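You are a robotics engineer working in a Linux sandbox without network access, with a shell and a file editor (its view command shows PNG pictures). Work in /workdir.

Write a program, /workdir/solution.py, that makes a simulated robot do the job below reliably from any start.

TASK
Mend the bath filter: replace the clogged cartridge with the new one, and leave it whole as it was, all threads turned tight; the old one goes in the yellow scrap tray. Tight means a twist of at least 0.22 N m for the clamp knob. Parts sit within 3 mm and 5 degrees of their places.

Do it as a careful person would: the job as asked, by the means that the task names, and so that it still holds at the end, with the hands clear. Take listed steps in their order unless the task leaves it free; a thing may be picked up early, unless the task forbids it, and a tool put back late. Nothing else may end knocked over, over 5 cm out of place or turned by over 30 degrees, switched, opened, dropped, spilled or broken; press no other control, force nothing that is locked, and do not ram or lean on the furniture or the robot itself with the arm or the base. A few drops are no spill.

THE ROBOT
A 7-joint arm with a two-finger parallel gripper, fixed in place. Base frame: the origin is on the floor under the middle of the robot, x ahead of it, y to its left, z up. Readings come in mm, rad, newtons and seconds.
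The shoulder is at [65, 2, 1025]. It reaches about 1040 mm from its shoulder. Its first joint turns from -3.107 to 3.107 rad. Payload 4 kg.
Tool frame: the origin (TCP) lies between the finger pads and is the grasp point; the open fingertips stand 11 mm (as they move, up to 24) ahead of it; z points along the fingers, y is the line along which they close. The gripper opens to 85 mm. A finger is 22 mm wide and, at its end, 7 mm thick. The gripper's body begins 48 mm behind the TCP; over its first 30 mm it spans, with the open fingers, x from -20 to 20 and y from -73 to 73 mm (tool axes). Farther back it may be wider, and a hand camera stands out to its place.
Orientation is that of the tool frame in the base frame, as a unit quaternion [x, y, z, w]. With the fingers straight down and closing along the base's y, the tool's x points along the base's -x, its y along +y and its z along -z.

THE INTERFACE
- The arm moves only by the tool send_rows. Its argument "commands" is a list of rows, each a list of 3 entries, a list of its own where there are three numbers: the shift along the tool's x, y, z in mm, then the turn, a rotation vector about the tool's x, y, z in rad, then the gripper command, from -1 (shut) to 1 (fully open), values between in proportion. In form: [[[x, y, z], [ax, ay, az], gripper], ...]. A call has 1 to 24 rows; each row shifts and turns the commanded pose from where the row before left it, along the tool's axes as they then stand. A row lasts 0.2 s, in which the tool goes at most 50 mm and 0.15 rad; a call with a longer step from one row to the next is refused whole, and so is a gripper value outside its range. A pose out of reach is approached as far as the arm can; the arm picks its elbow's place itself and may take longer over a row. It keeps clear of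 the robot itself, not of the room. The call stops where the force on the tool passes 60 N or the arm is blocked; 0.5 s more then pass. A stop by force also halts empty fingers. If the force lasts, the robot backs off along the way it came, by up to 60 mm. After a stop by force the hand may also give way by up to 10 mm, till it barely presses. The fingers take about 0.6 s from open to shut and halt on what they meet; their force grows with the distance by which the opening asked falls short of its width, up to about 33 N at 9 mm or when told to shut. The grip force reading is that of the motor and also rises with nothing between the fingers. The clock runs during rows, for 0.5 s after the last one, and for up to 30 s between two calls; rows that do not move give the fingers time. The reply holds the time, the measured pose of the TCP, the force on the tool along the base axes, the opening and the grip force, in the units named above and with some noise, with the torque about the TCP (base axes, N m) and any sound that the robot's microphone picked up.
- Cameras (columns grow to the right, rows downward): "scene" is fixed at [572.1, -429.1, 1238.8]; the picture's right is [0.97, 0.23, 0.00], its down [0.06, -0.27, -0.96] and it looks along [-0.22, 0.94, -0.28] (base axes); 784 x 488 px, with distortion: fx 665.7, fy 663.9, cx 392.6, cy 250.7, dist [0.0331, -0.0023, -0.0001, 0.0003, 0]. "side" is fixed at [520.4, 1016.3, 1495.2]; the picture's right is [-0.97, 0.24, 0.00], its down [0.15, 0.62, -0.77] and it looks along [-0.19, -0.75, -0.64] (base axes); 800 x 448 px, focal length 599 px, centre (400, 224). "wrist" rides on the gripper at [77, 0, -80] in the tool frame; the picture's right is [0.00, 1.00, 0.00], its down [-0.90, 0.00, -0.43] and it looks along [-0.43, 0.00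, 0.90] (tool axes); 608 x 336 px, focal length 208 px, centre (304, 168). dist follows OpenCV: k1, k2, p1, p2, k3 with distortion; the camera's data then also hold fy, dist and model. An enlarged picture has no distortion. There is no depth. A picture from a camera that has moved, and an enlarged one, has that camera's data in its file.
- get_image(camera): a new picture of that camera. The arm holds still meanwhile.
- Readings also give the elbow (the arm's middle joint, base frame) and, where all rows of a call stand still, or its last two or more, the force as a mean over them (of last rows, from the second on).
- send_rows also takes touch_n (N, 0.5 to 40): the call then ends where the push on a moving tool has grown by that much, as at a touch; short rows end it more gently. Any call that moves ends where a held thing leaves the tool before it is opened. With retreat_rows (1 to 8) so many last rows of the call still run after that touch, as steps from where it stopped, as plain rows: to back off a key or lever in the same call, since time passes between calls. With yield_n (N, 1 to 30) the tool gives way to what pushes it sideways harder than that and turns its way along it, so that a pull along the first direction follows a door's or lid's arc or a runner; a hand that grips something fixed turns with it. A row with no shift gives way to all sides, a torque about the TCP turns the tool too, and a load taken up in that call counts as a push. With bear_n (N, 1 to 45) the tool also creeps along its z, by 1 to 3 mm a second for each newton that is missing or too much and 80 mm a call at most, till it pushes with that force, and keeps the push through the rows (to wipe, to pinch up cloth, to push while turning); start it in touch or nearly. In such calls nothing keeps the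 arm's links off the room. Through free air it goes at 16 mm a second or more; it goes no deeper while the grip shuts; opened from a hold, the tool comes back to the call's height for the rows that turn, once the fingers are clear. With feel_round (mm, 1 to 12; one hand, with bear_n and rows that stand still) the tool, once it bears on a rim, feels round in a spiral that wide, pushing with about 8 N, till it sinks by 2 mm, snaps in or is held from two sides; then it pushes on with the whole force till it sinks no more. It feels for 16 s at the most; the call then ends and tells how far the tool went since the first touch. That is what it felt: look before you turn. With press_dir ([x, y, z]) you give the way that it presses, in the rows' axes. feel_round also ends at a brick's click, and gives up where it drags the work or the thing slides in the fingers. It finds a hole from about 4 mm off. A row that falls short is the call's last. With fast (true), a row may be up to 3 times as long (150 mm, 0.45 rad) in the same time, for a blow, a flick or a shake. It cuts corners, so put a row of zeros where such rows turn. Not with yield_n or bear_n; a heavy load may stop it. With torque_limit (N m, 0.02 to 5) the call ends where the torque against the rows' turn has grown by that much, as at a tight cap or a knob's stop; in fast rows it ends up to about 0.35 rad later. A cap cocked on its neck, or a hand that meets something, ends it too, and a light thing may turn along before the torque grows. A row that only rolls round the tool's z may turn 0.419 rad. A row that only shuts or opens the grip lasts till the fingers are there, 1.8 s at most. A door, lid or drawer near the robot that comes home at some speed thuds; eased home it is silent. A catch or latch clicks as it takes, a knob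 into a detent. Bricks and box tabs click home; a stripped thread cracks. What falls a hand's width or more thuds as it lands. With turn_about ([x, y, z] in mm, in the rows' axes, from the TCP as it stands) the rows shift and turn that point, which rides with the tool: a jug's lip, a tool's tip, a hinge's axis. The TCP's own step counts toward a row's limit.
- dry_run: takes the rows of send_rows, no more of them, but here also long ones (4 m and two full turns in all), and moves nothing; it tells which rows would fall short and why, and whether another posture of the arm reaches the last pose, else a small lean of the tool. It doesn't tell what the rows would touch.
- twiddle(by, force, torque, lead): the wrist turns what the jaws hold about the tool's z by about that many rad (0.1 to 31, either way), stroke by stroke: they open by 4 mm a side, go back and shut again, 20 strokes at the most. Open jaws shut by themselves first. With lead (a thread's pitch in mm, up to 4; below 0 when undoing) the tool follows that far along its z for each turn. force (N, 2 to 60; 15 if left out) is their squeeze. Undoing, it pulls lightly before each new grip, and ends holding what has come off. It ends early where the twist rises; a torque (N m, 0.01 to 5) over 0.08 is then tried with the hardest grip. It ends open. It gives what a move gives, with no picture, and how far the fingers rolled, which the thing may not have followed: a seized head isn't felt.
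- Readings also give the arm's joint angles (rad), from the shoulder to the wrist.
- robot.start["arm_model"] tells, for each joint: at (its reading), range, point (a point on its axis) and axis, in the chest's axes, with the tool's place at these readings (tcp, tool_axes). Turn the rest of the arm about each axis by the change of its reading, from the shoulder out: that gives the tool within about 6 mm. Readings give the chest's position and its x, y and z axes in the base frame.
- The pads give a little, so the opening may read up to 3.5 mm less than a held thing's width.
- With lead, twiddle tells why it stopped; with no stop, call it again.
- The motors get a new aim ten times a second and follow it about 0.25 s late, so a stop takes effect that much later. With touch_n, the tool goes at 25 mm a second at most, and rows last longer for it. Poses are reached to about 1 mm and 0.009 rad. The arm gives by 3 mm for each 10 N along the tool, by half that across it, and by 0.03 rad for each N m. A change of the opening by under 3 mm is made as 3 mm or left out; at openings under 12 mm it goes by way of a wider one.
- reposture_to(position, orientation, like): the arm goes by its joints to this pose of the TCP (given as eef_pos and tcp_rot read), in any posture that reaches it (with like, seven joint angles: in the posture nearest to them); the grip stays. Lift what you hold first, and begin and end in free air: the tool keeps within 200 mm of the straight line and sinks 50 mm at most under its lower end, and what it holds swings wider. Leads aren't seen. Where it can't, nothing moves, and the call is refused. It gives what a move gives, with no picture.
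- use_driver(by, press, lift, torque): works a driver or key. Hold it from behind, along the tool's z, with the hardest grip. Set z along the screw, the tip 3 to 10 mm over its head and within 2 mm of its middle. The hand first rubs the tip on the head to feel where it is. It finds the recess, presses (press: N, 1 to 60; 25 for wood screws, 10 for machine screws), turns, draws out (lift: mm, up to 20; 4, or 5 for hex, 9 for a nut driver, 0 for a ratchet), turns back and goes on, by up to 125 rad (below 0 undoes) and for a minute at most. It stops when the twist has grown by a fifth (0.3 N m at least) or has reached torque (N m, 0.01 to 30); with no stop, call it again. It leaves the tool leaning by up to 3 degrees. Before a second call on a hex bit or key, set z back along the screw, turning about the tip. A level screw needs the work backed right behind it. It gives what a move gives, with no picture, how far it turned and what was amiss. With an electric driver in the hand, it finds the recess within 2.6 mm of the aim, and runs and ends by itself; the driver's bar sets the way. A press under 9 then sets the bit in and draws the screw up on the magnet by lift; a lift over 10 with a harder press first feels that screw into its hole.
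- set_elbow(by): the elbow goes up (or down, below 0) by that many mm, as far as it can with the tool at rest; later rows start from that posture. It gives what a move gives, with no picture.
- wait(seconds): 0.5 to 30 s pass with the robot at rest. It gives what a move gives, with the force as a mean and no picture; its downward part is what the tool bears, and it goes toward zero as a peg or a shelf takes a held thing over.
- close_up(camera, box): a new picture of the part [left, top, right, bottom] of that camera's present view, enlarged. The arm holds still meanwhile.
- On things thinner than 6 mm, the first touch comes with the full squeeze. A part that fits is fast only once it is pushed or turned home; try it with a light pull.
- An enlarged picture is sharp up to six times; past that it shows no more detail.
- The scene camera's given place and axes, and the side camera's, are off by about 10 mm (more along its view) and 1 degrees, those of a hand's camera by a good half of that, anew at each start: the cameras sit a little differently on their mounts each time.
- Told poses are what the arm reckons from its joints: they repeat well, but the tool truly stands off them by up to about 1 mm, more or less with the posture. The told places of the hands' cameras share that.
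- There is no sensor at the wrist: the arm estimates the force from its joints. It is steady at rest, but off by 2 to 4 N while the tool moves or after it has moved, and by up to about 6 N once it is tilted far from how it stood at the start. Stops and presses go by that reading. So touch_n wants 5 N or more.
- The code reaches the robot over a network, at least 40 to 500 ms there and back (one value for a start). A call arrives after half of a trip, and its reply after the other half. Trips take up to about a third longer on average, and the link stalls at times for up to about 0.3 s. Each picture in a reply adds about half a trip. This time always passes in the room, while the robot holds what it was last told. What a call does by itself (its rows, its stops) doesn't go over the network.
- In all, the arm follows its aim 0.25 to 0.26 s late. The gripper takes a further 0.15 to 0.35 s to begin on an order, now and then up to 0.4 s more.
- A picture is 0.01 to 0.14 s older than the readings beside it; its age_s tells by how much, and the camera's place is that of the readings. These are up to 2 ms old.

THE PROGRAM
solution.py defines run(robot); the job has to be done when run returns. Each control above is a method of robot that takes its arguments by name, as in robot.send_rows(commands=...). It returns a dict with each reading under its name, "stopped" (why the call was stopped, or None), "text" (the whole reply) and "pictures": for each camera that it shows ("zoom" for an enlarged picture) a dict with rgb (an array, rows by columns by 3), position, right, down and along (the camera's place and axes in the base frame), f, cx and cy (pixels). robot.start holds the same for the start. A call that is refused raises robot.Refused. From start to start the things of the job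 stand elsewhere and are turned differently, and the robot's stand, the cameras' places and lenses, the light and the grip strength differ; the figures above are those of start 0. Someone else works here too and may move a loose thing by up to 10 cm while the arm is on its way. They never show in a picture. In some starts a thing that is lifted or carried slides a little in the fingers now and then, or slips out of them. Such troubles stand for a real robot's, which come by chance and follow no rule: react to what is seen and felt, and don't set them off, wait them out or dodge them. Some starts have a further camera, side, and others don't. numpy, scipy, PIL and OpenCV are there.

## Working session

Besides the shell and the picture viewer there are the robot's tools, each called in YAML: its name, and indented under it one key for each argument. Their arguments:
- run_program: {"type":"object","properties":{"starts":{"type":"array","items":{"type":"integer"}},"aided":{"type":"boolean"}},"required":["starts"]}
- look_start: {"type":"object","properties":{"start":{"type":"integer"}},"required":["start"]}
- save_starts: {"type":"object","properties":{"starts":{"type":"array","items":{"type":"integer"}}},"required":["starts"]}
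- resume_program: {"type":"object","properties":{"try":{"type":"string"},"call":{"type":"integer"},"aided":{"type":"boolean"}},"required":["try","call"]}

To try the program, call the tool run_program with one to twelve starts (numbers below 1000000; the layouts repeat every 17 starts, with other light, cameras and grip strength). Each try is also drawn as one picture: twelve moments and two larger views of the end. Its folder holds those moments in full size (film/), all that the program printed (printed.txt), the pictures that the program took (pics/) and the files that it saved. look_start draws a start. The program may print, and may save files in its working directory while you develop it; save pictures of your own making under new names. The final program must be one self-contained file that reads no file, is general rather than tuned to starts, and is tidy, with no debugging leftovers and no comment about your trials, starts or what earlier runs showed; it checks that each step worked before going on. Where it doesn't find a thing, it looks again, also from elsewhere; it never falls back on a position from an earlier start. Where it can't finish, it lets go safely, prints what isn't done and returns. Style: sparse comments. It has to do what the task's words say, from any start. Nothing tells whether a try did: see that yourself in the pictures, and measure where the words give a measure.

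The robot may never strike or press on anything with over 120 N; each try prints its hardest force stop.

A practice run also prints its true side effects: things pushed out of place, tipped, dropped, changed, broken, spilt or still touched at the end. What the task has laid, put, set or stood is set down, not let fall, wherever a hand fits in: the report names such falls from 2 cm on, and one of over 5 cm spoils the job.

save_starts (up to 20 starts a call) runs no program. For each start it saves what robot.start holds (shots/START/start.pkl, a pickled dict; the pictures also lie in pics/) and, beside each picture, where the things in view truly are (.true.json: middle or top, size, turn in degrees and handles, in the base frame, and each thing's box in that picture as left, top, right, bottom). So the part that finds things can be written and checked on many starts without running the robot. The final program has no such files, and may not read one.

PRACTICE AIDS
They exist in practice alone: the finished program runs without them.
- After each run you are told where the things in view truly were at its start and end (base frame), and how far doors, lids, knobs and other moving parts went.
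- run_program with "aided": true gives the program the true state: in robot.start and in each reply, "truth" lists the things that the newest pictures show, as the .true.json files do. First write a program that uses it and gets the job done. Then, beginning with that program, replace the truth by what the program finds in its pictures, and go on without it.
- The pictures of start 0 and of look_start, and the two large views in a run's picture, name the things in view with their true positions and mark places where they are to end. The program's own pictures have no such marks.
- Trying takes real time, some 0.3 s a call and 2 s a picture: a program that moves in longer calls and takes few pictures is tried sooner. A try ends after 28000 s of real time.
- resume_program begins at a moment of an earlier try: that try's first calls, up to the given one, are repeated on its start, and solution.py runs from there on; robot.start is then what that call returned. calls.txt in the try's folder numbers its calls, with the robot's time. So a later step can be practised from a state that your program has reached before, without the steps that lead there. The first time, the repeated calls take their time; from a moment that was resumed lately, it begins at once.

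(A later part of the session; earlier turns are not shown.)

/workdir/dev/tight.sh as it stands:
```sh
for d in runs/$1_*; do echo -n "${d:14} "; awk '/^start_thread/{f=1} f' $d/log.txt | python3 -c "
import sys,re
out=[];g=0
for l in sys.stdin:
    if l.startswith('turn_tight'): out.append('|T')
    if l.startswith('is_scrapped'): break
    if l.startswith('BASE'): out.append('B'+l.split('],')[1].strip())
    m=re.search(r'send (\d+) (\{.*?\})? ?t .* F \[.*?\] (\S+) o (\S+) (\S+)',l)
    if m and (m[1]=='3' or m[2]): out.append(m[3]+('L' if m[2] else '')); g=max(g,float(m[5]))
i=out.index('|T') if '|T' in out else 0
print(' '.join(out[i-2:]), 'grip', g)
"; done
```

```bash
cd /workdir; cat src/b_bench.py src/c_arm.py
```

```text
def red_patches(view):
    """Where the knob's top would be for each compact red patch, ranged by the patch's size."""
    count, _, stats, centres = cv2.connectedComponentsWithStats(np.uint8(view.likeness('red') > 0.5))
    for (_, _, width, height, area), centre in zip(stats[1:], centres[1:]):
        if area > max(60, 0.55 * width * height) and max(width, height) < 2 * min(width, height):
            yield view.at_depth(centre, view.f * 43 / width) + 10 * UP


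def has_blue_under(view, top):
    pixels = view.project(top - np.arange(25, 165, 4.0)[:, None] * UP)
    return np.sum(sample(view.likeness('blue'), pixels) * view.frames(pixels)) > 1.5


# ---------------------------------------------------------------- the bench

CELL = 4.0
KNOB_TOP, STUD_TOP, TRAY_TOP = 194, 180, 35
SEATS = {KNOB: KNOB_TOP, BOWL: 168, OLD: 144, NEW: 144}
# where a part's lowest point can rest: on the bench, on the filter's base, or caught on what stands there
FLOORS = {KNOB: (0, 36, 168), BOWL: (0, 36, 93), OLD: (0, 36, 44), NEW: (0, 36, 44)}
TRAY_HALF = np.array([75.0, 70.0])


def grown(image, by):
    size = 2 * int(np.ceil(by / CELL)) + 1
    return cv2.dilate(image, cv2.getStructuringElement(cv2.MORPH_ELLIPSE, (size, size)))


class Bench:
    """A map of the bench round the filter's foot, and where the parts were last seen."""

    def __init__(self, foot):
        self.foot, self.z = foot, foot[2]
        steps = np.arange(-700, 700, CELL)
        self.points = foot + np.stack(np.meshgrid(steps, steps, [0]), -1)[:, :, 0]
        self.bare = np.zeros(self.points.shape[:2], bool)
        self.pale = self.bare.copy()
        self.extent = np.zeros(self.bare.shape, np.uint8)
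        self.tray = None
        self.poses = {part: self.seat(part) for part in (KNOB, BOWL, OLD)}

    def seat(self, part):
        return Pose(self.foot + SEATS[part] * UP)

    def on_stud(self, pose):
        return apart(pose.p, self.foot) < 15 and pose.tilt < 0.3

    def at_seat_height(self, part, pose):
        return pose.tilt < 0.06 and abs(pose.p[2] - self.z - SEATS[part]) < 3

    def is_seated(self, part):
        return self.on_stud(self.poses[part]) and self.at_seat_height(part, self.poses[part])

    def record(self, part, pose):
        """Note a part's pose; one that stands at the height of its seat also tells where the filter is."""
        if self.at_seat_height(part, pose):
            off = (pose.p - self.foot) * [1, 1, 0]
            off *= 1 if np.linalg.norm(off) > 3 else 0.25
            self.poses.update({other: at.shifted(off) for other, at in self.poses.items() if self.on_stud(at)})
            self.foot = self.foot + off
        self.poses[part] = pose

    def bears(self, points, floor):
        """Whether there is anything at that height for a part to rest on."""
        return self.lookup(self.extent, points) > 0 if floor == self.z else apart(points, self.foot) < 130

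    def in_tray(self, part):
        return np.all(abs(self.tray.local(self.poses[part].at(part.hull()))[:, :2]) < TRAY_HALF + 4)

    def cells(self, points):
        index = np.round((points[..., :2] - self.points[0, 0, :2]) / CELL).astype(np.int32)
        return np.clip(index, 0, len(self.points) - 1)

    def lookup(self, grid, points):
        index = self.cells(points)
        return grid[index[..., 1], index[..., 0]]

    def flatten(self, view, image, height=0):
        """The picture laid onto the map, 0 where the camera doesn't see it."""
        points = self.points + height * UP
        return sample(image, view.project(points)) * view.shows(points)

    def bare_in(self, view):
        """Which cells have the colour that prevails round the filter."""
        green, warm, light = (self.flatten(view, c) for c in (view.green, view.warm, view.light))
        distance = apart(self.points, self.foot)
        around = (light > 0) & (distance > 100) & (distance < 220)
        return ((abs(green - np.median(green[around])) < 0.05) & (abs(warm - np.median(warm[around])) < 0.2)
                & (light > np.median(light[around]) - 0.7))

    def note(self, view):
        self.bare |= cv2.medianBlur(np.uint8(self.bare_in(view)), 5) > 0
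        self.pale |= self.flatten(view, view.likeness('white')) > 0.3
        patches, _ = cv2.findContours(np.uint8(self.bare), cv2.RETR_EXTERNAL, cv2.CHAIN_APPROX_SIMPLE)
        cv2.fillConvexPoly(self.extent, cv2.convexHull(max(patches, key=cv2.contourArea)), 1)

    def find_tray(self, view, near, radius):
        """The yellow rectangle of the tray's size that stands out best (or None), and its merit."""
        yellow = self.flatten(view, view.likeness('yellow'), TRAY_TOP / 2)
        other = self.flatten(view, ramp(view.green, 0, 0.04) * ramp(-view.warm, -0.3, -0.2), TRAY_TOP / 2)
        steps = np.arange(-120, 121, CELL)
        window = np.stack(np.meshgrid(steps, steps, [0]), -1)[:, :, 0]
        best, merit = None, 0.35
        for yaw in np.radians(np.arange(0, 180, 6)):
            out = np.max(abs(window @ turn(yaw * UP))[..., :2] - TRAY_HALF, -1)
            kernel = np.float32(1.0 * (out < 4) - 1.0 * (out >= 4) * (out < 24)) / np.sum(out < 4)
            rating = cv2.filter2D(yellow - 0.5 * other, -1, kernel) * (apart(self.points, near) < radius)
            if rating.max() > merit:
                best, merit = Pose(self.points.reshape(-1, 3)[rating.argmax()], turn(yaw * UP)), rating.max()
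        return best, merit

    def relief(self, without=None, clutter=45):
        """The height of what stands on each cell; unknown things count as clutter, pale ones as cloth."""
        heights = np.float32(np.where(self.bare, 0, np.where(self.pale, clutter / 3, clutter)))

        def stamp(points, draw=cv2.fillConvexPoly):
            mask = np.zeros_like(heights)
            draw(mask, cv2.convexHull(self.cells(points)), float(points[:, 2].max() - self.z))
            np.maximum(heights, mask, out=heights)

        ring = heading(np.linspace(0, 2 * np.pi, 16, endpoint=False))
        if self.tray:
            corners = self.tray.at([[x * TRAY_HALF[0], y * TRAY_HALF[1], TRAY_TOP] for x in (-1, 1) for y in (-1, 1)])
            heights[apart(self.points, self.tray.p) < 130] = 0
            stamp(corners, lambda mask, hull, z: cv2.polylines(mask, [hull], True, z, 2))
        if without not in self.poses or not self.on_stud(self.poses[without]):
            stamp(self.foot + 8 * ring + STUD_TOP * UP)
        for part, pose in self.poses.items():
            if part is not without:
                stamp(pose.at(part.hull()))
        return heights + self.z

    def clear_away(self, part):
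        """Mark as bare the patch that a part covers or hides."""
        self.bare |= (apart(self.points, self.poses[part].p) < 60) & (apart(self.points, self.foot) > 105)

    def avoid(self, point):
        self.bare &= apart(self.points, point) > 25

    def free_spots(self, part):
        """Places to stand a part on, the roomiest near the filter first."""
        relief = self.relief(part)
        room = cv2.distanceTransform(np.uint8(self.bare & (relief == self.z)), cv2.DIST_L2, 5) * CELL
        tall = cv2.distanceTransform(np.uint8(relief < self.z + 50), cv2.DIST_L2, 5) * CELL
        rating = (np.minimum(room, 85) + 0.5 * np.minimum(tall, 150) - 0.08 * apart(self.points, self.foot)
                  - np.maximum(apart(self.points, SHOULDER) - 620, 0) - np.maximum(400 - apart(self.points, SHOULDER), 0))
        rating[room < part.radius + 15] = -np.inf
        for _ in range(5):
            if np.isfinite(rating.max()):
                spot = self.points.reshape(-1, 3)[rating.argmax()]
                rating[apart(self.points, spot) < 60] = -np.inf
                yield spot


# ---------------------------------------------------------------- the arm

SHOULDER = np.array([65.0, 2.0, 1025.0])
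WRIST, REACH = 310, 716     # from the TCP back to the wrist, and from there to the shoulder
FLIP = np.diag([1.0, -1.0, -1.0])
STILL = [0, 0, 0]
KNUCKLE_TINT = np.array([1.04, 0.98, 0.98])


class Mishap(Exception):
    """A step went wrong; it may be tried again."""


def aim(azimuth, lean=0.0, roll=0.0):
    """Fingers down and leaning towards the azimuth, where the camera also is unless rolled away."""
    return turn(azimuth * UP) @ turn([0, -lean, 0]) @ turn(roll * UP) @ FLIP


def bearing(p):
    return np.arctan2(p[1] - SHOULDER[1], p[0] - SHOULDER[0])


def yaw_of(R):
    _, _, z, w = Rotation.from_matrix(R).as_quat()
    return wrap(2 * np.arctan2(z, w))


def roll_of(tool):
    return wrap(yaw_of(tool.R @ FLIP) - bearing(tool.p))


def excess(tool):
    """How far the pose lies outside the arm's reach, seen from above."""
    wrist = tool.p - WRIST * tool.axis - SHOULDER
    return np.hypot(*wrist[:2]) - np.sqrt(max(REACH ** 2 - wrist[2] ** 2, 0))


def within_reach(tool):
    return tool.shifted(-max(excess(tool), 0) * heading(bearing(tool.p - WRIST * tool.axis)))


def path(start, goal, step, spin):
    """Poses along a straight line, turning the way round that keeps the last joint off its stop."""
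    change = goal.R @ start.R.T
    yaw = roll_of(goal) - roll_of(start) + wrap(bearing(goal.p) - bearing(start.p))
    yaw += wrap(yaw_of(change) - yaw)
    lean = Rotation.from_matrix(turn(-yaw * UP) @ change).as_rotvec()
    count = int(max(np.linalg.norm(goal.p - start.p) / step, np.hypot(yaw, np.linalg.norm(lean)) / spin)) + 1
    return [Pose(start.p + t * (goal.p - start.p), turn(t * yaw * UP) @ turn(t * lean) @ start.R)
            for t in np.linspace(0, 1, count + 1)[1:]]


@lru_cache(maxsize=16)
def hand_points(opening):
    """Points on the gripper, its camera and the wrist, in the tool's frame."""
    def box(*spans):
        axes = [np.linspace(low, high, int(abs(high - low) / 16) + 2) for low, high in spans]
        return np.stack(np.meshgrid(*axes), -1).reshape(-1, 3)

    half, tip = opening / 2, fingertip(opening)
    finger = [box((-11, 11), (half, half + 8), (tip - 30, tip)), box((-16, 16), (half, half + 32), (-48, tip - 40))]
    ring = heading(np.linspace(0, 2 * np.pi, 12, endpoint=False))
    return np.vstack([*finger, *(points * [1, -1, 1] for points in finger),
                      box((-20, 20), (-73, 73), (-78, -48)), box((-62, 100), (-20, 20), (-112, -78)),
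                      box((0, 85), (-45, 45), (-160, -145)), *(46 * ring - z * UP for z in range(110, 370, 25))])


class Arm:
    def __init__(self, robot):
        self.robot, self.reading, self.command = robot, robot.start, 1.0
        self.cameras = robot.start['pictures']
        self.eye = self.pose.inverse() @ camera_of(self.cameras['wrist'])
        self.mount, self.gains = np.zeros(6), np.ones(3)

    @property
    def pose(self):
        return Pose(self.reading['eef_pos'], Rotation.from_quat(self.reading['tcp_rot']).as_matrix())

    @property
    def opening(self):
        return self.reading['opening']

    def look(self, camera='wrist', box=None):
        reply = self.robot.close_up(camera=camera, box=box) if box else self.robot.get_image(camera=camera)
        picture = reply['pictures']['zoom' if box else camera]
        return View(picture, self.mount, self.gains, self.pose, self.opening) if camera == 'wrist' else View(picture)

    def balance_colours(self):
        """Take out the wrist camera's colour cast, going by the open gripper's grey knuckles in its picture."""
        rgb = self.look().rgb / self.gains
        columns = abs(abs(np.linspace(-1, 1, rgb.shape[1])) - 0.56) < 0.12
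        gains = (KNUCKLE_TINT / rgb[-len(rgb) // 7:, columns].mean((0, 1))) ** 0.8
        self.gains = gains / gains.min()

    def close_up(self, point, radius):
        lens = Lens((self.pose @ self.eye).nudged(self.mount), self.cameras['wrist'])
        return self.look('wrist', lens.box(point, radius))

    def send(self, rows, **limits):
        """Run the rows; True if one of the given limits ended them."""
        for i in range(0, len(rows), 24):
            self.reading = self.robot.send_rows(commands=rows[i:i + 24], **limits)
            why = self.reading['stopped']
            if why and (not limits or 'left the tool' in why):
                raise Mishap(why)
            if why:
                return True
        return False

    def row(self, change):
        return [change.p.tolist(), Rotation.from_matrix(change.R).as_rotvec().tolist(), self.command]

    def rows(self, goals, step, spin):
        poses = [self.pose]
        for goal in goals:
            poses += path(poses[-1], goal, step, spin)
        return [self.row(a.inverse() @ b) for a, b in zip(poses, poses[1:])]

    def can_follow(self, goals):
        try:
            return 'would fall short' not in self.robot.dry_run(commands=self.rows(goals, 150, 0.5))
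        except self.robot.Refused:
            return False

    def move(self, *goals, step=40):
        for goal in goals:
            if not self.pose.is_near(goal, 0.5, 0.005):
                self.send(self.rows([goal], step, 0.14))
            if not self.pose.is_near(goal, 12, 0.1):
                raise Mishap('the arm fell short')

    def settle(self, goal):
        for _ in range(2):
            self.move(goal, step=15)

    def touch(self, goal, force):
        """Move gently; True if something pushed back on the way."""
        return self.send(self.rows([goal], 20, 0.1), touch_n=force)

    def reposture(self, goal):
        like = [float(bearing(goal.p)), 0.36, 0, 1.2, 0, 1.22, 0]
        with suppress(self.robot.Refused):
            self.reading = self.robot.reposture_to(
                position=goal.p.tolist(), orientation=Rotation.from_matrix(goal.R).as_quat().tolist(), like=like)
        self.move(goal)

    def grip(self, opening):
        command = min(opening, 85) / 42.5 - 1
        if command != self.command:
            self.command = command
            self.send([[STILL, STILL, command]])

    def shift(self, z):
        self.send([[[0, 0, z], STILL, self.command], [STILL, STILL, self.command], [STILL, STILL, self.command]])

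    def roll(self, angle, rate=0.4, about=Pose(STILL, FLIP), **limits):
        """Turn clockwise, seen from above, round the z of a frame that rides with the tool."""
        count = int(abs(angle) / rate) + 1
        step = about @ Pose(STILL, turn(-angle / count * UP)) @ about.inverse()
        return self.send([self.row(step)] * count, **limits)
```

```bash
cd /workdir; sed -n 1,330p src/d_job.py
```

```text
# ---------------------------------------------------------------- the job

PITCH = 1.25
FLAT = np.pi / 12       # the knob is gripped this far round from a lobe, and from there every 30 degrees
ANY_TILT = tuple(np.arange(0.3, 3, 0.3))


def station(point):
    """A pose from which the wrist camera overlooks the bench round the point."""
    azimuth = bearing(point)
    out = np.clip(apart(point, SHOULDER) - 40, 400, 650)
    return within_reach(Pose(SHOULDER * [1, 1, 0] + out * heading(azimuth) + (point[2] + 370) * UP, aim(azimuth, 0.36)))


def grasp(part, spin, lean):
    """The tool's pose in the part's frame, with the pads on the part's axis."""
    R = aim(spin, lean)
    return Pose(-(part.grip - 4 * abs(np.sin(lean))) * UP - (fingertip(part.width) - 8) * R[:, 2], R)


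def opening_for(part):
    return min(1.5 * part.width, 85)


def hand_round(part):
    return np.vstack([hand_points(opening_for(part)), hand_points(part.width)])


def rests(part, hold):
    """Poses over the origin in which the held part can be let go, the most upright first."""
    tool, hand = hold.inverse(), hand_round(part)
    hinge = unit(tool.R[:, 1] * [1, 1, 0])
    for tilt in part.rests:
        turns = [turn(side * tilt * hinge) for side in (1, -1)]
        R = min(turns, key=lambda R: R[2] @ tool.axis)
        pose = Pose(part.height / 2 * R[:, 2] * [1, 1, 0] + part.rise(tilt) * UP, R)
        if (pose @ tool).at(hand)[:, 2].min() > 2:
            yield pose


def upright(pose):
    return Pose(pose.p, swing(pose.axis, UP) @ pose.R)


class Job:
    def __init__(self, robot):
        self.arm, self.bench = Arm(robot), None
        self.held = None                      # the part in the fingers
        self.hold = self.first_hold = None    # its pose in the tool's frame, now and when it was gripped
        self.blocked = []                     # grasps that came to nothing
        self.troubles = Mishap, robot.Refused

    # ------------------------------------------------------------ finding things

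    def sight_knob(self, camera, near=None):
        """The knob on the filter, as this camera sees it, and the close-up that shows it."""
        wide = self.arm.look(camera)
        for guess in red_patches(wide):
            if has_blue_under(wide, guess) if near is None else np.linalg.norm(guess - near) < 100:
                view = self.arm.look(camera, wide.box(guess, 34))
                for top in red_patches(view):
                    pose, merit = verified(KNOB, Pose(top), view, (100, 0.01))
                    if merit > 0.6 and apart(pose.p, SHOULDER) < 900:
                        return pose, view
        return None, None

    def find_filter(self):
        arm = self.arm
        level = max(arm.pose.p[2], 1130) - 370
        for azimuth in (None, 0.2, 0.8, 1.4, -0.4, -1.0):
            if azimuth is not None:
                arm.reposture(station(SHOULDER * [1, 1, 0] + 500 * heading(azimuth) + level * UP))
            for camera in arm.cameras:
                knob, _ = self.sight_knob(camera)
                if knob:
                    arm.reposture(station(np.r_[knob.p[:2], max(knob.p[2] - KNOB_TOP, level - 30)]))
                    knob, _ = self.sight_knob('wrist', knob.p)
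                if knob:
                    return knob
        raise Mishap('the filter is nowhere to be seen')

    def calibrate(self):
        """Views of the knob from all round give both its place and how the wrist camera sits."""
        knob = self.find_filter()
        self.arm.balance_colours()
        views, tops = [], []
        for lean, roll, height in ((0.4, 0, 110), (0, 0, 60), (0, 2, 35), (0, -2, 35), (0, 0, 35)):
            self.arm.move(within_reach(Pose(knob.p + height * UP, aim(bearing(knob.p), lean, roll))))
            seen, view = self.sight_knob('wrist', knob.p)
            if not seen:
                raise Mishap('the knob was lost from sight')
            views.append(view)
            tops.append(seen.p)
            A = np.block([[np.eye(3), -v.told.R] for v in views] + [[np.zeros((3, 3)), 0.15 * np.eye(3)]])
            knob = Pose(np.linalg.lstsq(A, np.r_[np.ravel(tops), 0, 0, 0], rcond=None)[0][:3], seen.R)
        knob, share, mount = refine(KNOB, upright(knob), views, (20, 0.003), (12, 10, 8, 5, 3, 1.5, 1, 1), True)
        if share < 0.8:
            raise Mishap('the views of the knob disagree')
        self.arm.mount, self.bench = mount, Bench(knob.p - KNOB_TOP * UP)

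    def survey(self):
        bench, trays = self.bench, []
        across = heading(bearing(bench.foot) + np.pi / 2)
        for side in (0, 230, -230):
            self.travel(station(bench.foot + side * across))
            view = self.arm.look()
            bench.note(view)
            trays.append(bench.find_tray(view, bench.foot, 550))
        bench.tray = max(trays, key=lambda found: found[1])[0]
        if not bench.tray:
            self.locate_tray(bench.foot, 550)
        self.locate(NEW, bench.foot, 450)
        bench.clear_away(NEW)

    def inspect(self, part, guess):
        """The part's exact pose if it is still about where it was, else None."""
        view = self.arm.close_up(part.middle(guess), part.height / 2 + 20)
        pose, merit = verified(part, guess, view, (10, 0.03))
        return pose if merit else None

    def spot(self, part, near, radius, tilts):
        bench, reach = self.bench, part.height / 2 + 20
        floors = bench.z + np.array(FLOORS[part])
        guess, _ = search(part, self.arm.look(), near, radius, floors, tilts, bench.bears)
        if not guess:
            return None
        view = self.arm.close_up(part.middle(guess), reach + 10)
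        pose, merit = search(part, view, part.middle(guess), reach, floors, part.rests, bench.bears)
        if merit < 0.65:
            leaning, better = search(part, view, part.middle(guess), reach, floors, ANY_TILT, bench.bears)
            if better > max(merit + 0.15, 0.5) and abs(leaning.axis[2]) < 0.98:
                return leaning
        return upright(pose) if pose and pose.tilt < 0.15 else pose

    def look_round(self, near):
        """Go to one station after another, giving the place that each overlooks."""
        near = np.r_[near[:2], self.bench.z]
        for place in [near] + [near + 200 * heading(bearing(near) + a) for a in (1.6, -1.6, 3.1, 0)]:
            self.travel(station(place))
            if not self.held:
                self.arm.grip(85)
            yield place

    def locate(self, part, near, radius=300):
        for tilts in (part.rests, part.rests + ANY_TILT):
            for place in self.look_round(near):
                pose = self.spot(part, place, radius, tilts)
                if pose:
                    return self.bench.record(part, pose)
        raise Mishap(f'the {part.name} is nowhere to be seen')

    def locate_tray(self, near, radius=200):
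        for _ in self.look_round(near):
            tray, _ = self.bench.find_tray(self.arm.look(), near, radius)
            if tray:
                self.bench.tray = tray
                return
        raise Mishap('the scrap tray is nowhere to be seen')

    # ------------------------------------------------------------ getting about

    def gap(self, tools, body, relief):
        points = np.concatenate([tool.at(body) for tool in tools])
        return np.min(points[:, 2] - self.bench.lookup(relief, points))

    def route(self, goal):
        """Up, across and down to the goal, no higher than it takes; None if there is no way."""
        start, body, over_all = self.arm.pose, hand_points(self.arm.opening), self.bench.z + STUD_TOP + 20
        if self.held:
            body, over_all = np.vstack([body, self.hold.at(self.held.hull())]), over_all + self.held.height
        relief = np.maximum(grown(self.bench.relief(self.held), 20), self.bench.z + 25)
        needs = [min(self.gap([end], body, relief) - 1, 10) for end in (start, goal)]
        for z in min(max(start.p[2], goal.p[2]), over_all) + np.arange(0, 300, 15):
            a, b = (within_reach(end.shifted(max(z - end.p[2], 0) * UP)) for end in (start, goal))
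            legs = (start, a, needs[0]), (a, b, 10), (b, goal, needs[1])
            if all(self.gap(path(p, q, 15, 0.2), body, relief) >= need for p, q, need in legs):
                return [a, b, goal]

    def travel(self, goal):
        """Go to a goal high over the bench, and take up the usual posture there."""
        with suppress(Mishap):
            self.arm.move(*self.route(goal) or [])
        if self.arm.pose.p[2] < self.bench.z + 280:
            raise Mishap('there is no clear way up')
        self.arm.reposture(goal)

    def follow(self, way, force=12):
        """Go along the way, its last leg gently."""
        self.arm.move(*way[:-1])
        if self.arm.touch(way[-1], force):
            raise Mishap('something is in the way')

    def plan(self, part, tools, rise, clutters=(45,)):
        """The first of these tool poses that is clear and within reach, and the way to a point above it."""
        hand = hand_round(part)
        for clutter in clutters:
            relief = grown(self.bench.relief(part, clutter), 7)
            for tool in tools:
                over = tool.shifted(rise * UP)
                if excess(over) < 0 and abs(roll_of(tool)) < 2.7 and self.gap([tool], hand, relief) > 1.5:
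                    way = self.route(over)
                    if way and self.arm.can_follow([*way, tool]):
                        return tool, way
        raise Mishap(f'the hand has no room for the {part.name}')

    # ------------------------------------------------------------ picking up

    def upright_grasps(self, part, pose, roll):
        first = FLAT if part is KNOB else bearing(pose.p) - yaw_of(pose.R)
        over_stud = Pose(self.bench.foot + (STUD_TOP + part.height + 15) * UP)
        for lean in np.arange(0, 0.8, 0.06):
            if excess(over_stud @ grasp(part, bearing(over_stud.p), lean)) < (0 if part is KNOB else -5):
                for spin in first + np.arange(12) * np.pi / 6:
                    tool = self.off_floor(part, pose, spin, lean)
                    if tool:
                        yield abs(roll_of(tool) - roll) + (30 if part is KNOB else 4) * lean, tool

    def toppled_grasps(self, part, pose):
        """Grasps that share the turn to a more upright rest between picking up and setting down."""
        skyward = np.arctan2(pose.R[2, 1], pose.R[2, 0])
        spins = skyward + np.array([0, np.pi]) if 0.8 < pose.tilt < 2.85 else FLAT + np.arange(12) * np.pi / 6
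        for spin in spins:
            for lean in np.linspace(-1, 1, 63) * (np.pi if part is KNOB else 1.6):
                tool = self.off_floor(part, pose, spin, lean)
                rest = tool and next(rests(part, tool.inverse() @ pose), None)
                if rest:
                    last = rest @ pose.inverse() @ tool
                    yield 3 * rest.tilt + (np.pi - tool.tilt) ** 2 + (np.pi - last.tilt) ** 2 + 0.1 * abs(roll_of(tool)), tool

    def off_floor(self, part, pose, spin, lean):
        """The grasp, raised a little if the fingers would touch what the part rests on; None if that won't do."""
        tool = pose @ grasp(part, spin, lean)
        floor = max(self.bench.z, pose.p[2] - part.rise(pose.tilt))
        lack = floor + 2.5 - tool.at(hand_round(part))[:, 2].min()
        if lack < 8 and not any(tool.is_near(other, 15, 0.35) for other in self.blocked):
            return tool.shifted(max(lack, 0) * UP)

    def grasps(self, part, pose, roll):
        """Tool poses that hold the part, the handiest first, and last those from which something hides it."""
        if pose.tilt < 0.15:
            rated = self.upright_grasps(part, pose, roll)
        else:
            ends = [pose] + [part.reversed(pose)] * part.reversible
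            rated = [entry for end in ends for entry in self.toppled_grasps(part, end)]
        relief = grown(self.bench.relief(part, 0), 8)

        def hidden(tool):
            sight = np.linspace(tool.at(self.arm.eye.p) + 40 * UP, part.middle(pose), 30)[:24]
            return np.any(sight[:, 2] < self.bench.lookup(relief, sight))

        return [tool for _, tool in sorted(rated, key=lambda entry: (hidden(entry[1]), entry[0]))]

    def approach(self, part, roll=0.0):
        """Bring the open fingers round the part, making sure on the way that it is still there."""
        arm, pose = self.arm, self.bench.poses[part]
        arm.grip(opening_for(part))
        rise = 32 if pose.tilt < 0.15 else part.radius + 45
        tool, way = self.plan(part, self.grasps(part, pose, roll), rise, (45, 20, 0))
        self.follow(way)
        for height, descend in ((rise, False), (0, True), (0, False)):
            seen = self.inspect(part, pose)
            if not seen or np.linalg.norm(seen.p - pose.p) > (12 if height else 5):
                self.blocked.append(tool)
                raise Mishap(f'the {part.name} is not where it was')
            tool, pose = tool.shifted(seen.p - pose.p), seen
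            self.bench.record(part, pose)
            if not descend:
                arm.settle(tool.shifted(height * UP))
            elif arm.touch(tool, 8):
                self.blocked.append(tool)
                raise Mishap(f'the fingers met something by the {part.name}')

    def holds(self, part):
        return abs(self.arm.opening - part.width) < 6 and self.arm.reading['gripper_force'] > 5

    def shut_on(self, part):
        self.arm.grip(0)
        if not self.holds(part):
            raise Mishap(f'the fingers missed the {part.name}')

    def raise_clear(self):
        pose = self.arm.pose @ self.hold
        rise = self.bench.z + STUD_TOP + 12 + self.held.height - pose.p[2] if self.bench.on_stud(pose) else 25
        self.arm.move(self.arm.pose.shifted(max(rise, 0) * UP), step=15)

    def lift(self, part):
        pose = self.bench.poses[part]
        if part.reversible and np.linalg.norm(pose.p - self.arm.pose.p) > part.height / 2:
            pose = self.bench.poses[part] = part.reversed(pose)
        self.held, self.hold = part, self.arm.pose.inverse() @ pose
        self.check_hold()
        self.first_hold = self.hold
        self.raise_clear()
        self.secure()

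    def secure(self):
        """Put the part back if it has slid so far that it may fall."""
        part, origin = self.held, self.bench.poses[self.held]
        self.check_hold()
        if np.linalg.norm(self.hold.p - self.first_hold.p) > part.grip - 1 and apart(origin.p, self.arm.pose.p) < 60:
            if self.bench.on_stud(origin):
                self.lower_over_stud(origin, 0)
                self.release()
            else:
                self.set_down(origin)
            raise Mishap(f'the {part.name} slid in the fingers')

    def check_hold(self):
        """See how the part now sits in the fingers; returns its pose."""
        part, guess = self.held, self.arm.pose @ self.hold
        if not self.holds(part):
            raise Mishap(f'the {part.name} slipped out')
        view = self.arm.close_up(part.middle(guess), part.height / 2 + 20)
        fits = [verified(part, guess.shifted(-slide * UP), view, (8, 0.08)) for slide in (0, 6, 12)]
        pose, merit = max(fits, key=lambda fit: fit[1])
        if merit:
            self.hold = self.arm.pose.inverse() @ pose
        return self.arm.pose @ self.hold

    def take(self, part):
        """Get the part into a grip that is fit for the job, standing it up first if need be."""
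        for _ in range(6):
            if not self.held:
                self.approach(part)
                self.shut_on(part)
                self.lift(part)
            lean = np.pi - self.hold.tilt
            if self.bench.poses[part].tilt < 0.15 and (part is not KNOB or lean < 0.12):
```

```bash
cd /workdir; sed -n 330,600p src/d_job.py
```

```text
            if self.bench.poses[part].tilt < 0.15 and (part is not KNOB or lean < 0.12):
                return
            self.park()
            self.travel(station(self.bench.foot))
        raise Mishap(f'there is no good grip on the {part.name}')

    # ------------------------------------------------------------ putting down

    def carry(self, spots, rise, poses=None, roll=0.0):
        """Carry the held part to above the first spot that will do, and return the pose that it is to have there."""
        part, held, tools = self.held, self.hold.inverse(), []
        for pose in poses or [Pose(part.height * UP)]:
            for spot in spots:
                first = roll - roll_of(pose.shifted(spot) @ held)
                tools += [Pose(spot, turn((first + extra) * UP)) @ pose @ held
                          for extra in sorted(np.arange(-2.5, 2.6, 0.5), key=abs)]
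        tool, way = self.plan(part, tools, rise)
        goal = tool @ self.hold
        if way[0].p[2] > self.arm.pose.p[2] + 20:
            self.arm.move(way.pop(0))
            self.secure()
        self.follow(way)
        return goal

    def tool_for(self, goal, height):
        now = self.arm.pose @ self.hold
        return Pose(goal.p + height * UP, swing(now.axis, goal.axis) @ now.R) @ self.hold.inverse()

    def line_up(self, goal, height):
        """Lower the held part to that height over the goal, correcting for how it sits in the fingers."""
        self.arm.settle(self.tool_for(goal, self.check_hold().p[2] - goal.p[2]))
        if (self.arm.pose @ self.hold).p[2] - goal.p[2] > height + 4:
            self.follow([self.tool_for(goal, height)], 8)
            self.check_hold()
            self.arm.settle(self.tool_for(goal, height))

    def touch_down(self, goal, allowed):
        """Lower the held part till it bears; True if that is at the goal's height."""
        for _ in range(2):
            self.arm.touch(self.tool_for(goal, -6), 6)
            if self.check_hold().p[2] - goal.p[2] < allowed:
                return True
            if self.arm.reading['force'][2] > 4:
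                break
        return False

    def release(self):
        part = self.held
        self.bench.poses[part] = self.arm.pose @ self.hold
        self.held = None
        self.open_and_withdraw(part)

    def open_and_withdraw(self, part):
        self.arm.grip(opening_for(part))
        self.arm.move(within_reach(self.arm.pose.shifted(40 * UP)), step=20)
        pose = self.inspect(part, self.bench.poses[part])
        if not pose:
            raise Mishap(f'the {part.name} did not stay put')
        self.bench.record(part, pose)

    def set_down(self, goal):
        self.line_up(goal, 12)
        if not self.touch_down(goal, 5):
            raise Mishap(f'something is in the way of the {self.held.name}')
        self.release()

    def park(self):
        part = self.held
        self.set_down(self.carry(list(self.bench.free_spots(part)), 35, list(rests(part, self.hold))))

    def lower_over_stud(self, goal, short):
        """Lower the held part from above the stud till it is at most that far short of the goal."""
        self.line_up(goal, 26)
        if not self.touch_down(goal, short + 3.5):
            self.arm.send([[STILL, STILL, -1]] * 2, bear_n=8, feel_round=5, press_dir=(-self.arm.pose.R[2]).tolist())
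            if self.check_hold().p[2] - goal.p[2] > short + 3.5:
                raise Mishap(f'the {self.held.name} did not go home')

    def bring_to_stud(self, roll=0.0, short=0.0):
        above = self.carry([self.bench.foot + (STUD_TOP + 15) * UP], 0, roll=roll)
        self.lower_over_stud(Pose(self.bench.seat(self.held).p, above.R), short)

    def put_aside(self, part):
        self.take(part)
        self.park()

    def fit(self, part):
        self.take(part)
        self.bring_to_stud()
        self.release()
        if not self.bench.is_seated(part):
            raise Mishap(f'the {part.name} does not sit right')

    def is_scrapped(self, part):
        bench = self.bench
        if self.held or bench.on_stud(bench.poses[part]):
            return False
        self.locate_tray(bench.tray.p)
        if not self.inspect(part, bench.poses[part]):
            self.locate(part, bench.poses[part].p)
        return bench.in_tray(part)

    def scrap(self, part):
        bench = self.bench
        for _ in range(3):
            if self.is_scrapped(part):
                return
            self.take(part)
            goal = self.carry([bench.tray.p + 4 * UP], TRAY_TOP + 25)
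            tray, _ = bench.find_tray(self.arm.look(), bench.tray.p, 150)
            if not tray or apart(tray.p, bench.tray.p) > 20:
                self.locate_tray(bench.tray.p)
                goal = self.carry([bench.tray.p + 4 * UP], TRAY_TOP + 25)
            self.set_down(goal)
        raise Mishap(f'the {part.name} is not in the tray')

    # ------------------------------------------------------------ the knob's thread

    def knob_is_on(self):
        return not self.held and self.bench.on_stud(self.bench.poses[KNOB])

    def seize_knob(self, roll):
        """With the fingers round the knob, roll back and shut them on two of its flats; gives its height over its seat."""
        arm = self.arm
        arm.grip(opening_for(KNOB) - 6)
        arm.roll(roll_of(arm.pose) - roll)
        knob = self.inspect(KNOB, self.bench.poses[KNOB])
        if not knob or not self.bench.on_stud(knob):
            raise Mishap('the knob is not on the stud')
        knob = upright(knob)
        self.bench.record(KNOB, knob)
        spin = bearing(knob.p) + roll - yaw_of(knob.R)
        arm.settle(knob @ grasp(KNOB, spin - wrap(spin - FLAT, np.pi / 6), 0))
        self.shut_on(KNOB)
        return knob.p[2] - self.bench.seat(KNOB).p[2]

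    def knob_is_free(self):
        """A light pull, which is undone if the thread holds."""
        z = self.arm.pose.p[2]
        self.arm.shift(-5)
        if self.arm.pose.p[2] - z > 3 and self.arm.reading['force'][2] > -4:
            return True
        self.arm.shift(5)
        return False

    def undo_knob(self):
        self.approach(KNOB, -np.pi / 2)
        for _ in range(30):
            risen = self.seize_knob(-np.pi / 2)
            self.arm.roll(-np.pi)
            self.arm.shift(-PITCH / 2)
            if risen > 3 and self.knob_is_free():
                self.bench.poses[KNOB] = self.bench.poses[KNOB].shifted(5 * UP)
                return self.lift(KNOB)
        raise Mishap('the knob does not come off')

    def start_thread(self):
        arm = self.arm
        self.bring_to_stud(roll=2, short=6.5)
        for _ in range(3):
            stud = arm.pose.inverse() @ upright(arm.pose @ self.hold)
            arm.roll(roll_of(arm.pose) + 2, 0.14, stud, bear_n=6)
            arm.shift(-2.5)
            if not self.knob_is_free():
                self.bench.poses[KNOB], self.held = self.check_hold(), None
                return
            arm.roll(-4, 0.14, stud)
            self.touch_down(self.bench.seat(KNOB), 10)
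        raise Mishap('the thread does not take')

    def run_down(self):
        for _ in range(30):
            proud = self.seize_knob(np.pi / 2)
            if self.arm.roll(np.pi, 0.4 if proud > 2 else 0.06, torque_limit=0.45) and proud < 2:
                return
        raise Mishap('the knob does not go home')

    def turn_tight(self):
        """Turn on in small steps; True once the twist has stayed high, or the knob lags behind the pads' full grip."""
        arm, hard_steps = self.arm, 0
        self.seize_knob(1.0)
        gripped = arm.pose.inverse() @ self.bench.poses[KNOB]
        for _ in range(20):
            arm.roll(0.09, 0.035)
            hard_steps += arm.reading['wrist_torque'][2] > 0.35
            expected = arm.pose @ gripped
            knob = self.inspect(KNOB, expected)
            if not knob:
                raise Mishap('the knob was lost from sight')
            if hard_steps == 4 or wrap(yaw_of(knob.R @ expected.R.T), np.pi / 3) > 0.13:
                self.bench.poses[KNOB] = knob
                return True
        return False

    def remove_knob(self, knob):
        if self.knob_is_on():
            self.undo_knob()
        self.put_aside(knob)

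    def refit_knob(self, knob):
        if self.knob_is_on():
            self.approach(knob, np.pi / 2)
        else:
            self.take(knob)
            self.start_thread()
        self.run_down()
        if not any(self.turn_tight() for _ in range(3)):
            raise Mishap('the knob still turns freely')
        self.open_and_withdraw(knob)
        if not self.bench.is_seated(knob):
            raise Mishap('the knob does not sit right')

    # ------------------------------------------------------------ the whole

    def recover(self, part):
        """After a mishap: get clear, and find the part again unless it is still in the fingers."""
        if self.held and self.holds(self.held):
            self.bench.avoid(self.arm.pose.p)
            return self.raise_clear()
        lost, self.held = self.held, None
        self.arm.grip(opening_for(part))
        self.locate(part, self.arm.pose.p if lost else self.bench.poses[part].p)

    def persist(self, step, *parts):
        """Try a step again and again; True once it is done."""
        for tries in range(10):
            try:
                if tries and parts:
                    self.recover(*parts)
                step(*parts)
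                return True
            except self.troubles as mishap:
                print(f'Mishap: {mishap}.')
        return False

    def stand_back(self):
        """Set down whatever is still held, and take the hand out of the way."""
        arm = self.arm
        with suppress(*self.troubles):
            if self.held:
                self.park()
        with suppress(*self.troubles):
            if self.held and self.holds(self.held):
                arm.touch(arm.pose.shifted((self.bench.z - arm.pose.p[2]) * UP), 6)
            self.held = None
            arm.grip(max(arm.opening + 15, 60))
            self.travel(station(self.bench.foot))


def run(robot):
    job = Job(robot)
    steps = [('finding the filter', job.calibrate),
             ('finding the tray and the new cartridge', job.survey),
             ('taking the knob off', job.remove_knob, KNOB),
             ('taking the bowl off', job.put_aside, BOWL),
             ('scrapping the clogged cartridge', job.scrap, OLD),
             ('fitting the new cartridge', job.fit, NEW),
             ('fitting the bowl', job.fit, BOWL),
             ('screwing the knob on tight', job.refit_knob, KNOB),
             ('checking the scrap tray', job.scrap, OLD)]
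    while steps and job.persist(*steps[0][1:]):
        steps.pop(0)
    if job.bench:
        job.stand_back()
    print('Not done: ' + ', '.join(step[0] for step in steps) if steps else 'The filter is mended.')
```

```bash
cd /workdir; ls runs/033_start422 runs/033_start419; bash dev/tight.sh 033; python dev/grips.py 033
```

```text
runs/033_start419:
calls.txt
film
film.png
log.txt
pics
printed.txt
relief.png
solution.py

runs/033_start422:
calls.txt
film
film.png
log.txt
pics
printed.txt
relief.png
solution.py
411 -0.02L -0.19L |T 0.55 0.26 0.73 0.48 0.36 -0.27 grip 28.3
412 B-45.0) -0.14L |T 1.18 B-46.0) 1.35 0.99 0.21 grip 36.2
413 0.37L -0.43L |T 0.65 0.7 0.95 0.51 -0.08 grip 35.2
414 B-44.0) -0.08L |T 0.42 B-44.0) 0.54 0.53 0.78 0.07 grip 36.4
415 0.3L -0.04L |T 0.73 0.89 0.74 0.41 0.11 grip 30.2
416 0.15L 0.04L |T 0.68 0.74 0.69 0.53 0.04 grip 34.6
417 -0.03L -0.08L |T 0.23 B-46.0) 0.3 0.36 0.56 0.76 0.69 -0.13 grip 40.1
418 0.05L -0.42L |T 0.52 B-45.0) 0.43 0.67 B-46.0) 0.71 0.05 grip 40.3
419 B-45.0) -0.27L |T B-46.0) 0.24 B-47.0) 0.17 B-48.0) 0.53 B-50.0) 0.49 B-51.0) 0.41 B-51.0) B-53.0) 0.53 -0.19 grip 43.2
420 0.23L -0.03L |T B-45.0) 0.33 0.77 B-46.0) 0.98 1.09 0.91 0.1 grip 31.2
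421 -0.01L -0.11L |T 0.38 0.35 0.52 0.43 0.59 -0.01 grip 26.4
422 B-45.0) 0.0L |T -0.03 0.02 0.15 0.14 0.31 0.36 0.43 -0.09 grip 37.4
('clamp knob', 39) 12 tcp over top [-1.3  1.6  4.1] dz [-0.9  0.1  0.4  0.5] dF [-1.3 -0.4  0.3  0.7] open [40.2 40.4 40.6]
('clamp knob', 48) 290 tcp over top [-2.   1.4  5.3] dz [-1.   0.2  0.7  1.8] dF [-3.   0.2  1.8  5. ] open [40.2 40.4 40.9]
('clogged cartridge', 45) 12 tcp over top [-7.9 -5.  -2.5] dz [-0.2  0.2  0.5  0.5] dF [-2.7 -0.1  0.7  0.9] open [54. 55. 56.]
('filter bowl', 45) 12 tcp over top [ 5.1  7.4 10.5] dz [-0.3  0.2  1.   1.6] dF [-0.7  0.8  1.7  2.4] open [36.1 37.5 38.1]
('filter bowl', 46) 12 tcp over top [ 4.8  7.8 11.9] dz [-0.1  0.2  0.7  1.3] dF [-1.3  0.7  2.3  2.5] open [36.1 37.3 38.1]
('filter bowl', 48) 1 tcp over top [7.3 7.3 7.3] dz [0.6 0.6 0.6 0.6] dF [0.2 0.2 0.2 0.2] open [38.1 38.1 38.1]
('new cartridge', 43) 13 tcp over top [-7.  -4.3 -0.6] dz [-0.2  0.3  0.5  0.5] dF [-2.3  0.3  2.   2.1] open [54.1 55.1 56.1]
('filter bowl', 46)
    [ 4.8  1.3 -0.2 37.2  0.3] 033_start419
    [ 6.9  0.7 -1.3 37.4  0.4] 033_start414
    [ 7.1  0.2  2.5 37.1  0.6] 033_start415
    [ 7.2  0.1  2.1 36.1  0.6] 033_start411
    [ 7.2  0.2 -1.  37.6  0.1] 033_start422
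    [ 7.4  0.3  1.5 37.9  0.5] 033_start418
    [ 8.1  0.1 -0.3 38.1  0.6] 033_start416
    [ 8.2  0.3  2.1 36.3  0.4] 033_start417
    [ 8.9  0.3 -0.1 36.3  0.1] 033_start421
    [ 9.4  0.   2.3 36.8  0.3] 033_start420
    [ 9.5  0.   1.5 38.1  0.6] 033_start413
    [11.9 -0.1 -0.2 37.6  0.3] 033_start412
('filter bowl', 45)
    [ 5.1  1.6  1.7 36.1  0.7] 033_start411
    [ 5.4  1.   1.5 37.2  0.9] 033_start419
    [ 6.6  0.7  0.9 37.6  0.3] 033_start422
    [ 6.8  0.4  2.4 37.9  0.3] 033_start418
    [ 7.1  0.1  0.2 37.1  0.1] 033_start415
    [ 7.3 -0.3  0.4 37.4  0.1] 033_start414
    [ 7.6  0.3  0.5 37.8  0.3] 033_start416
    [ 8.1  0.2  0.8 36.3  0.1] 033_start417
    [ 8.1  0.2  1.5 38.1  0.4] 033_start413
    [ 9.3  0.3  0.9 37.6  0.1] 033_start420
    [ 9.8  0.1 -0.1 36.1  0. ] 033_start421
    [10.5  0.2 -0.7 37.6  0.3] 033_start412
('filter bowl', 48)
    [ 7.3  0.6  0.2 38.1  0.1] 033_start416
```

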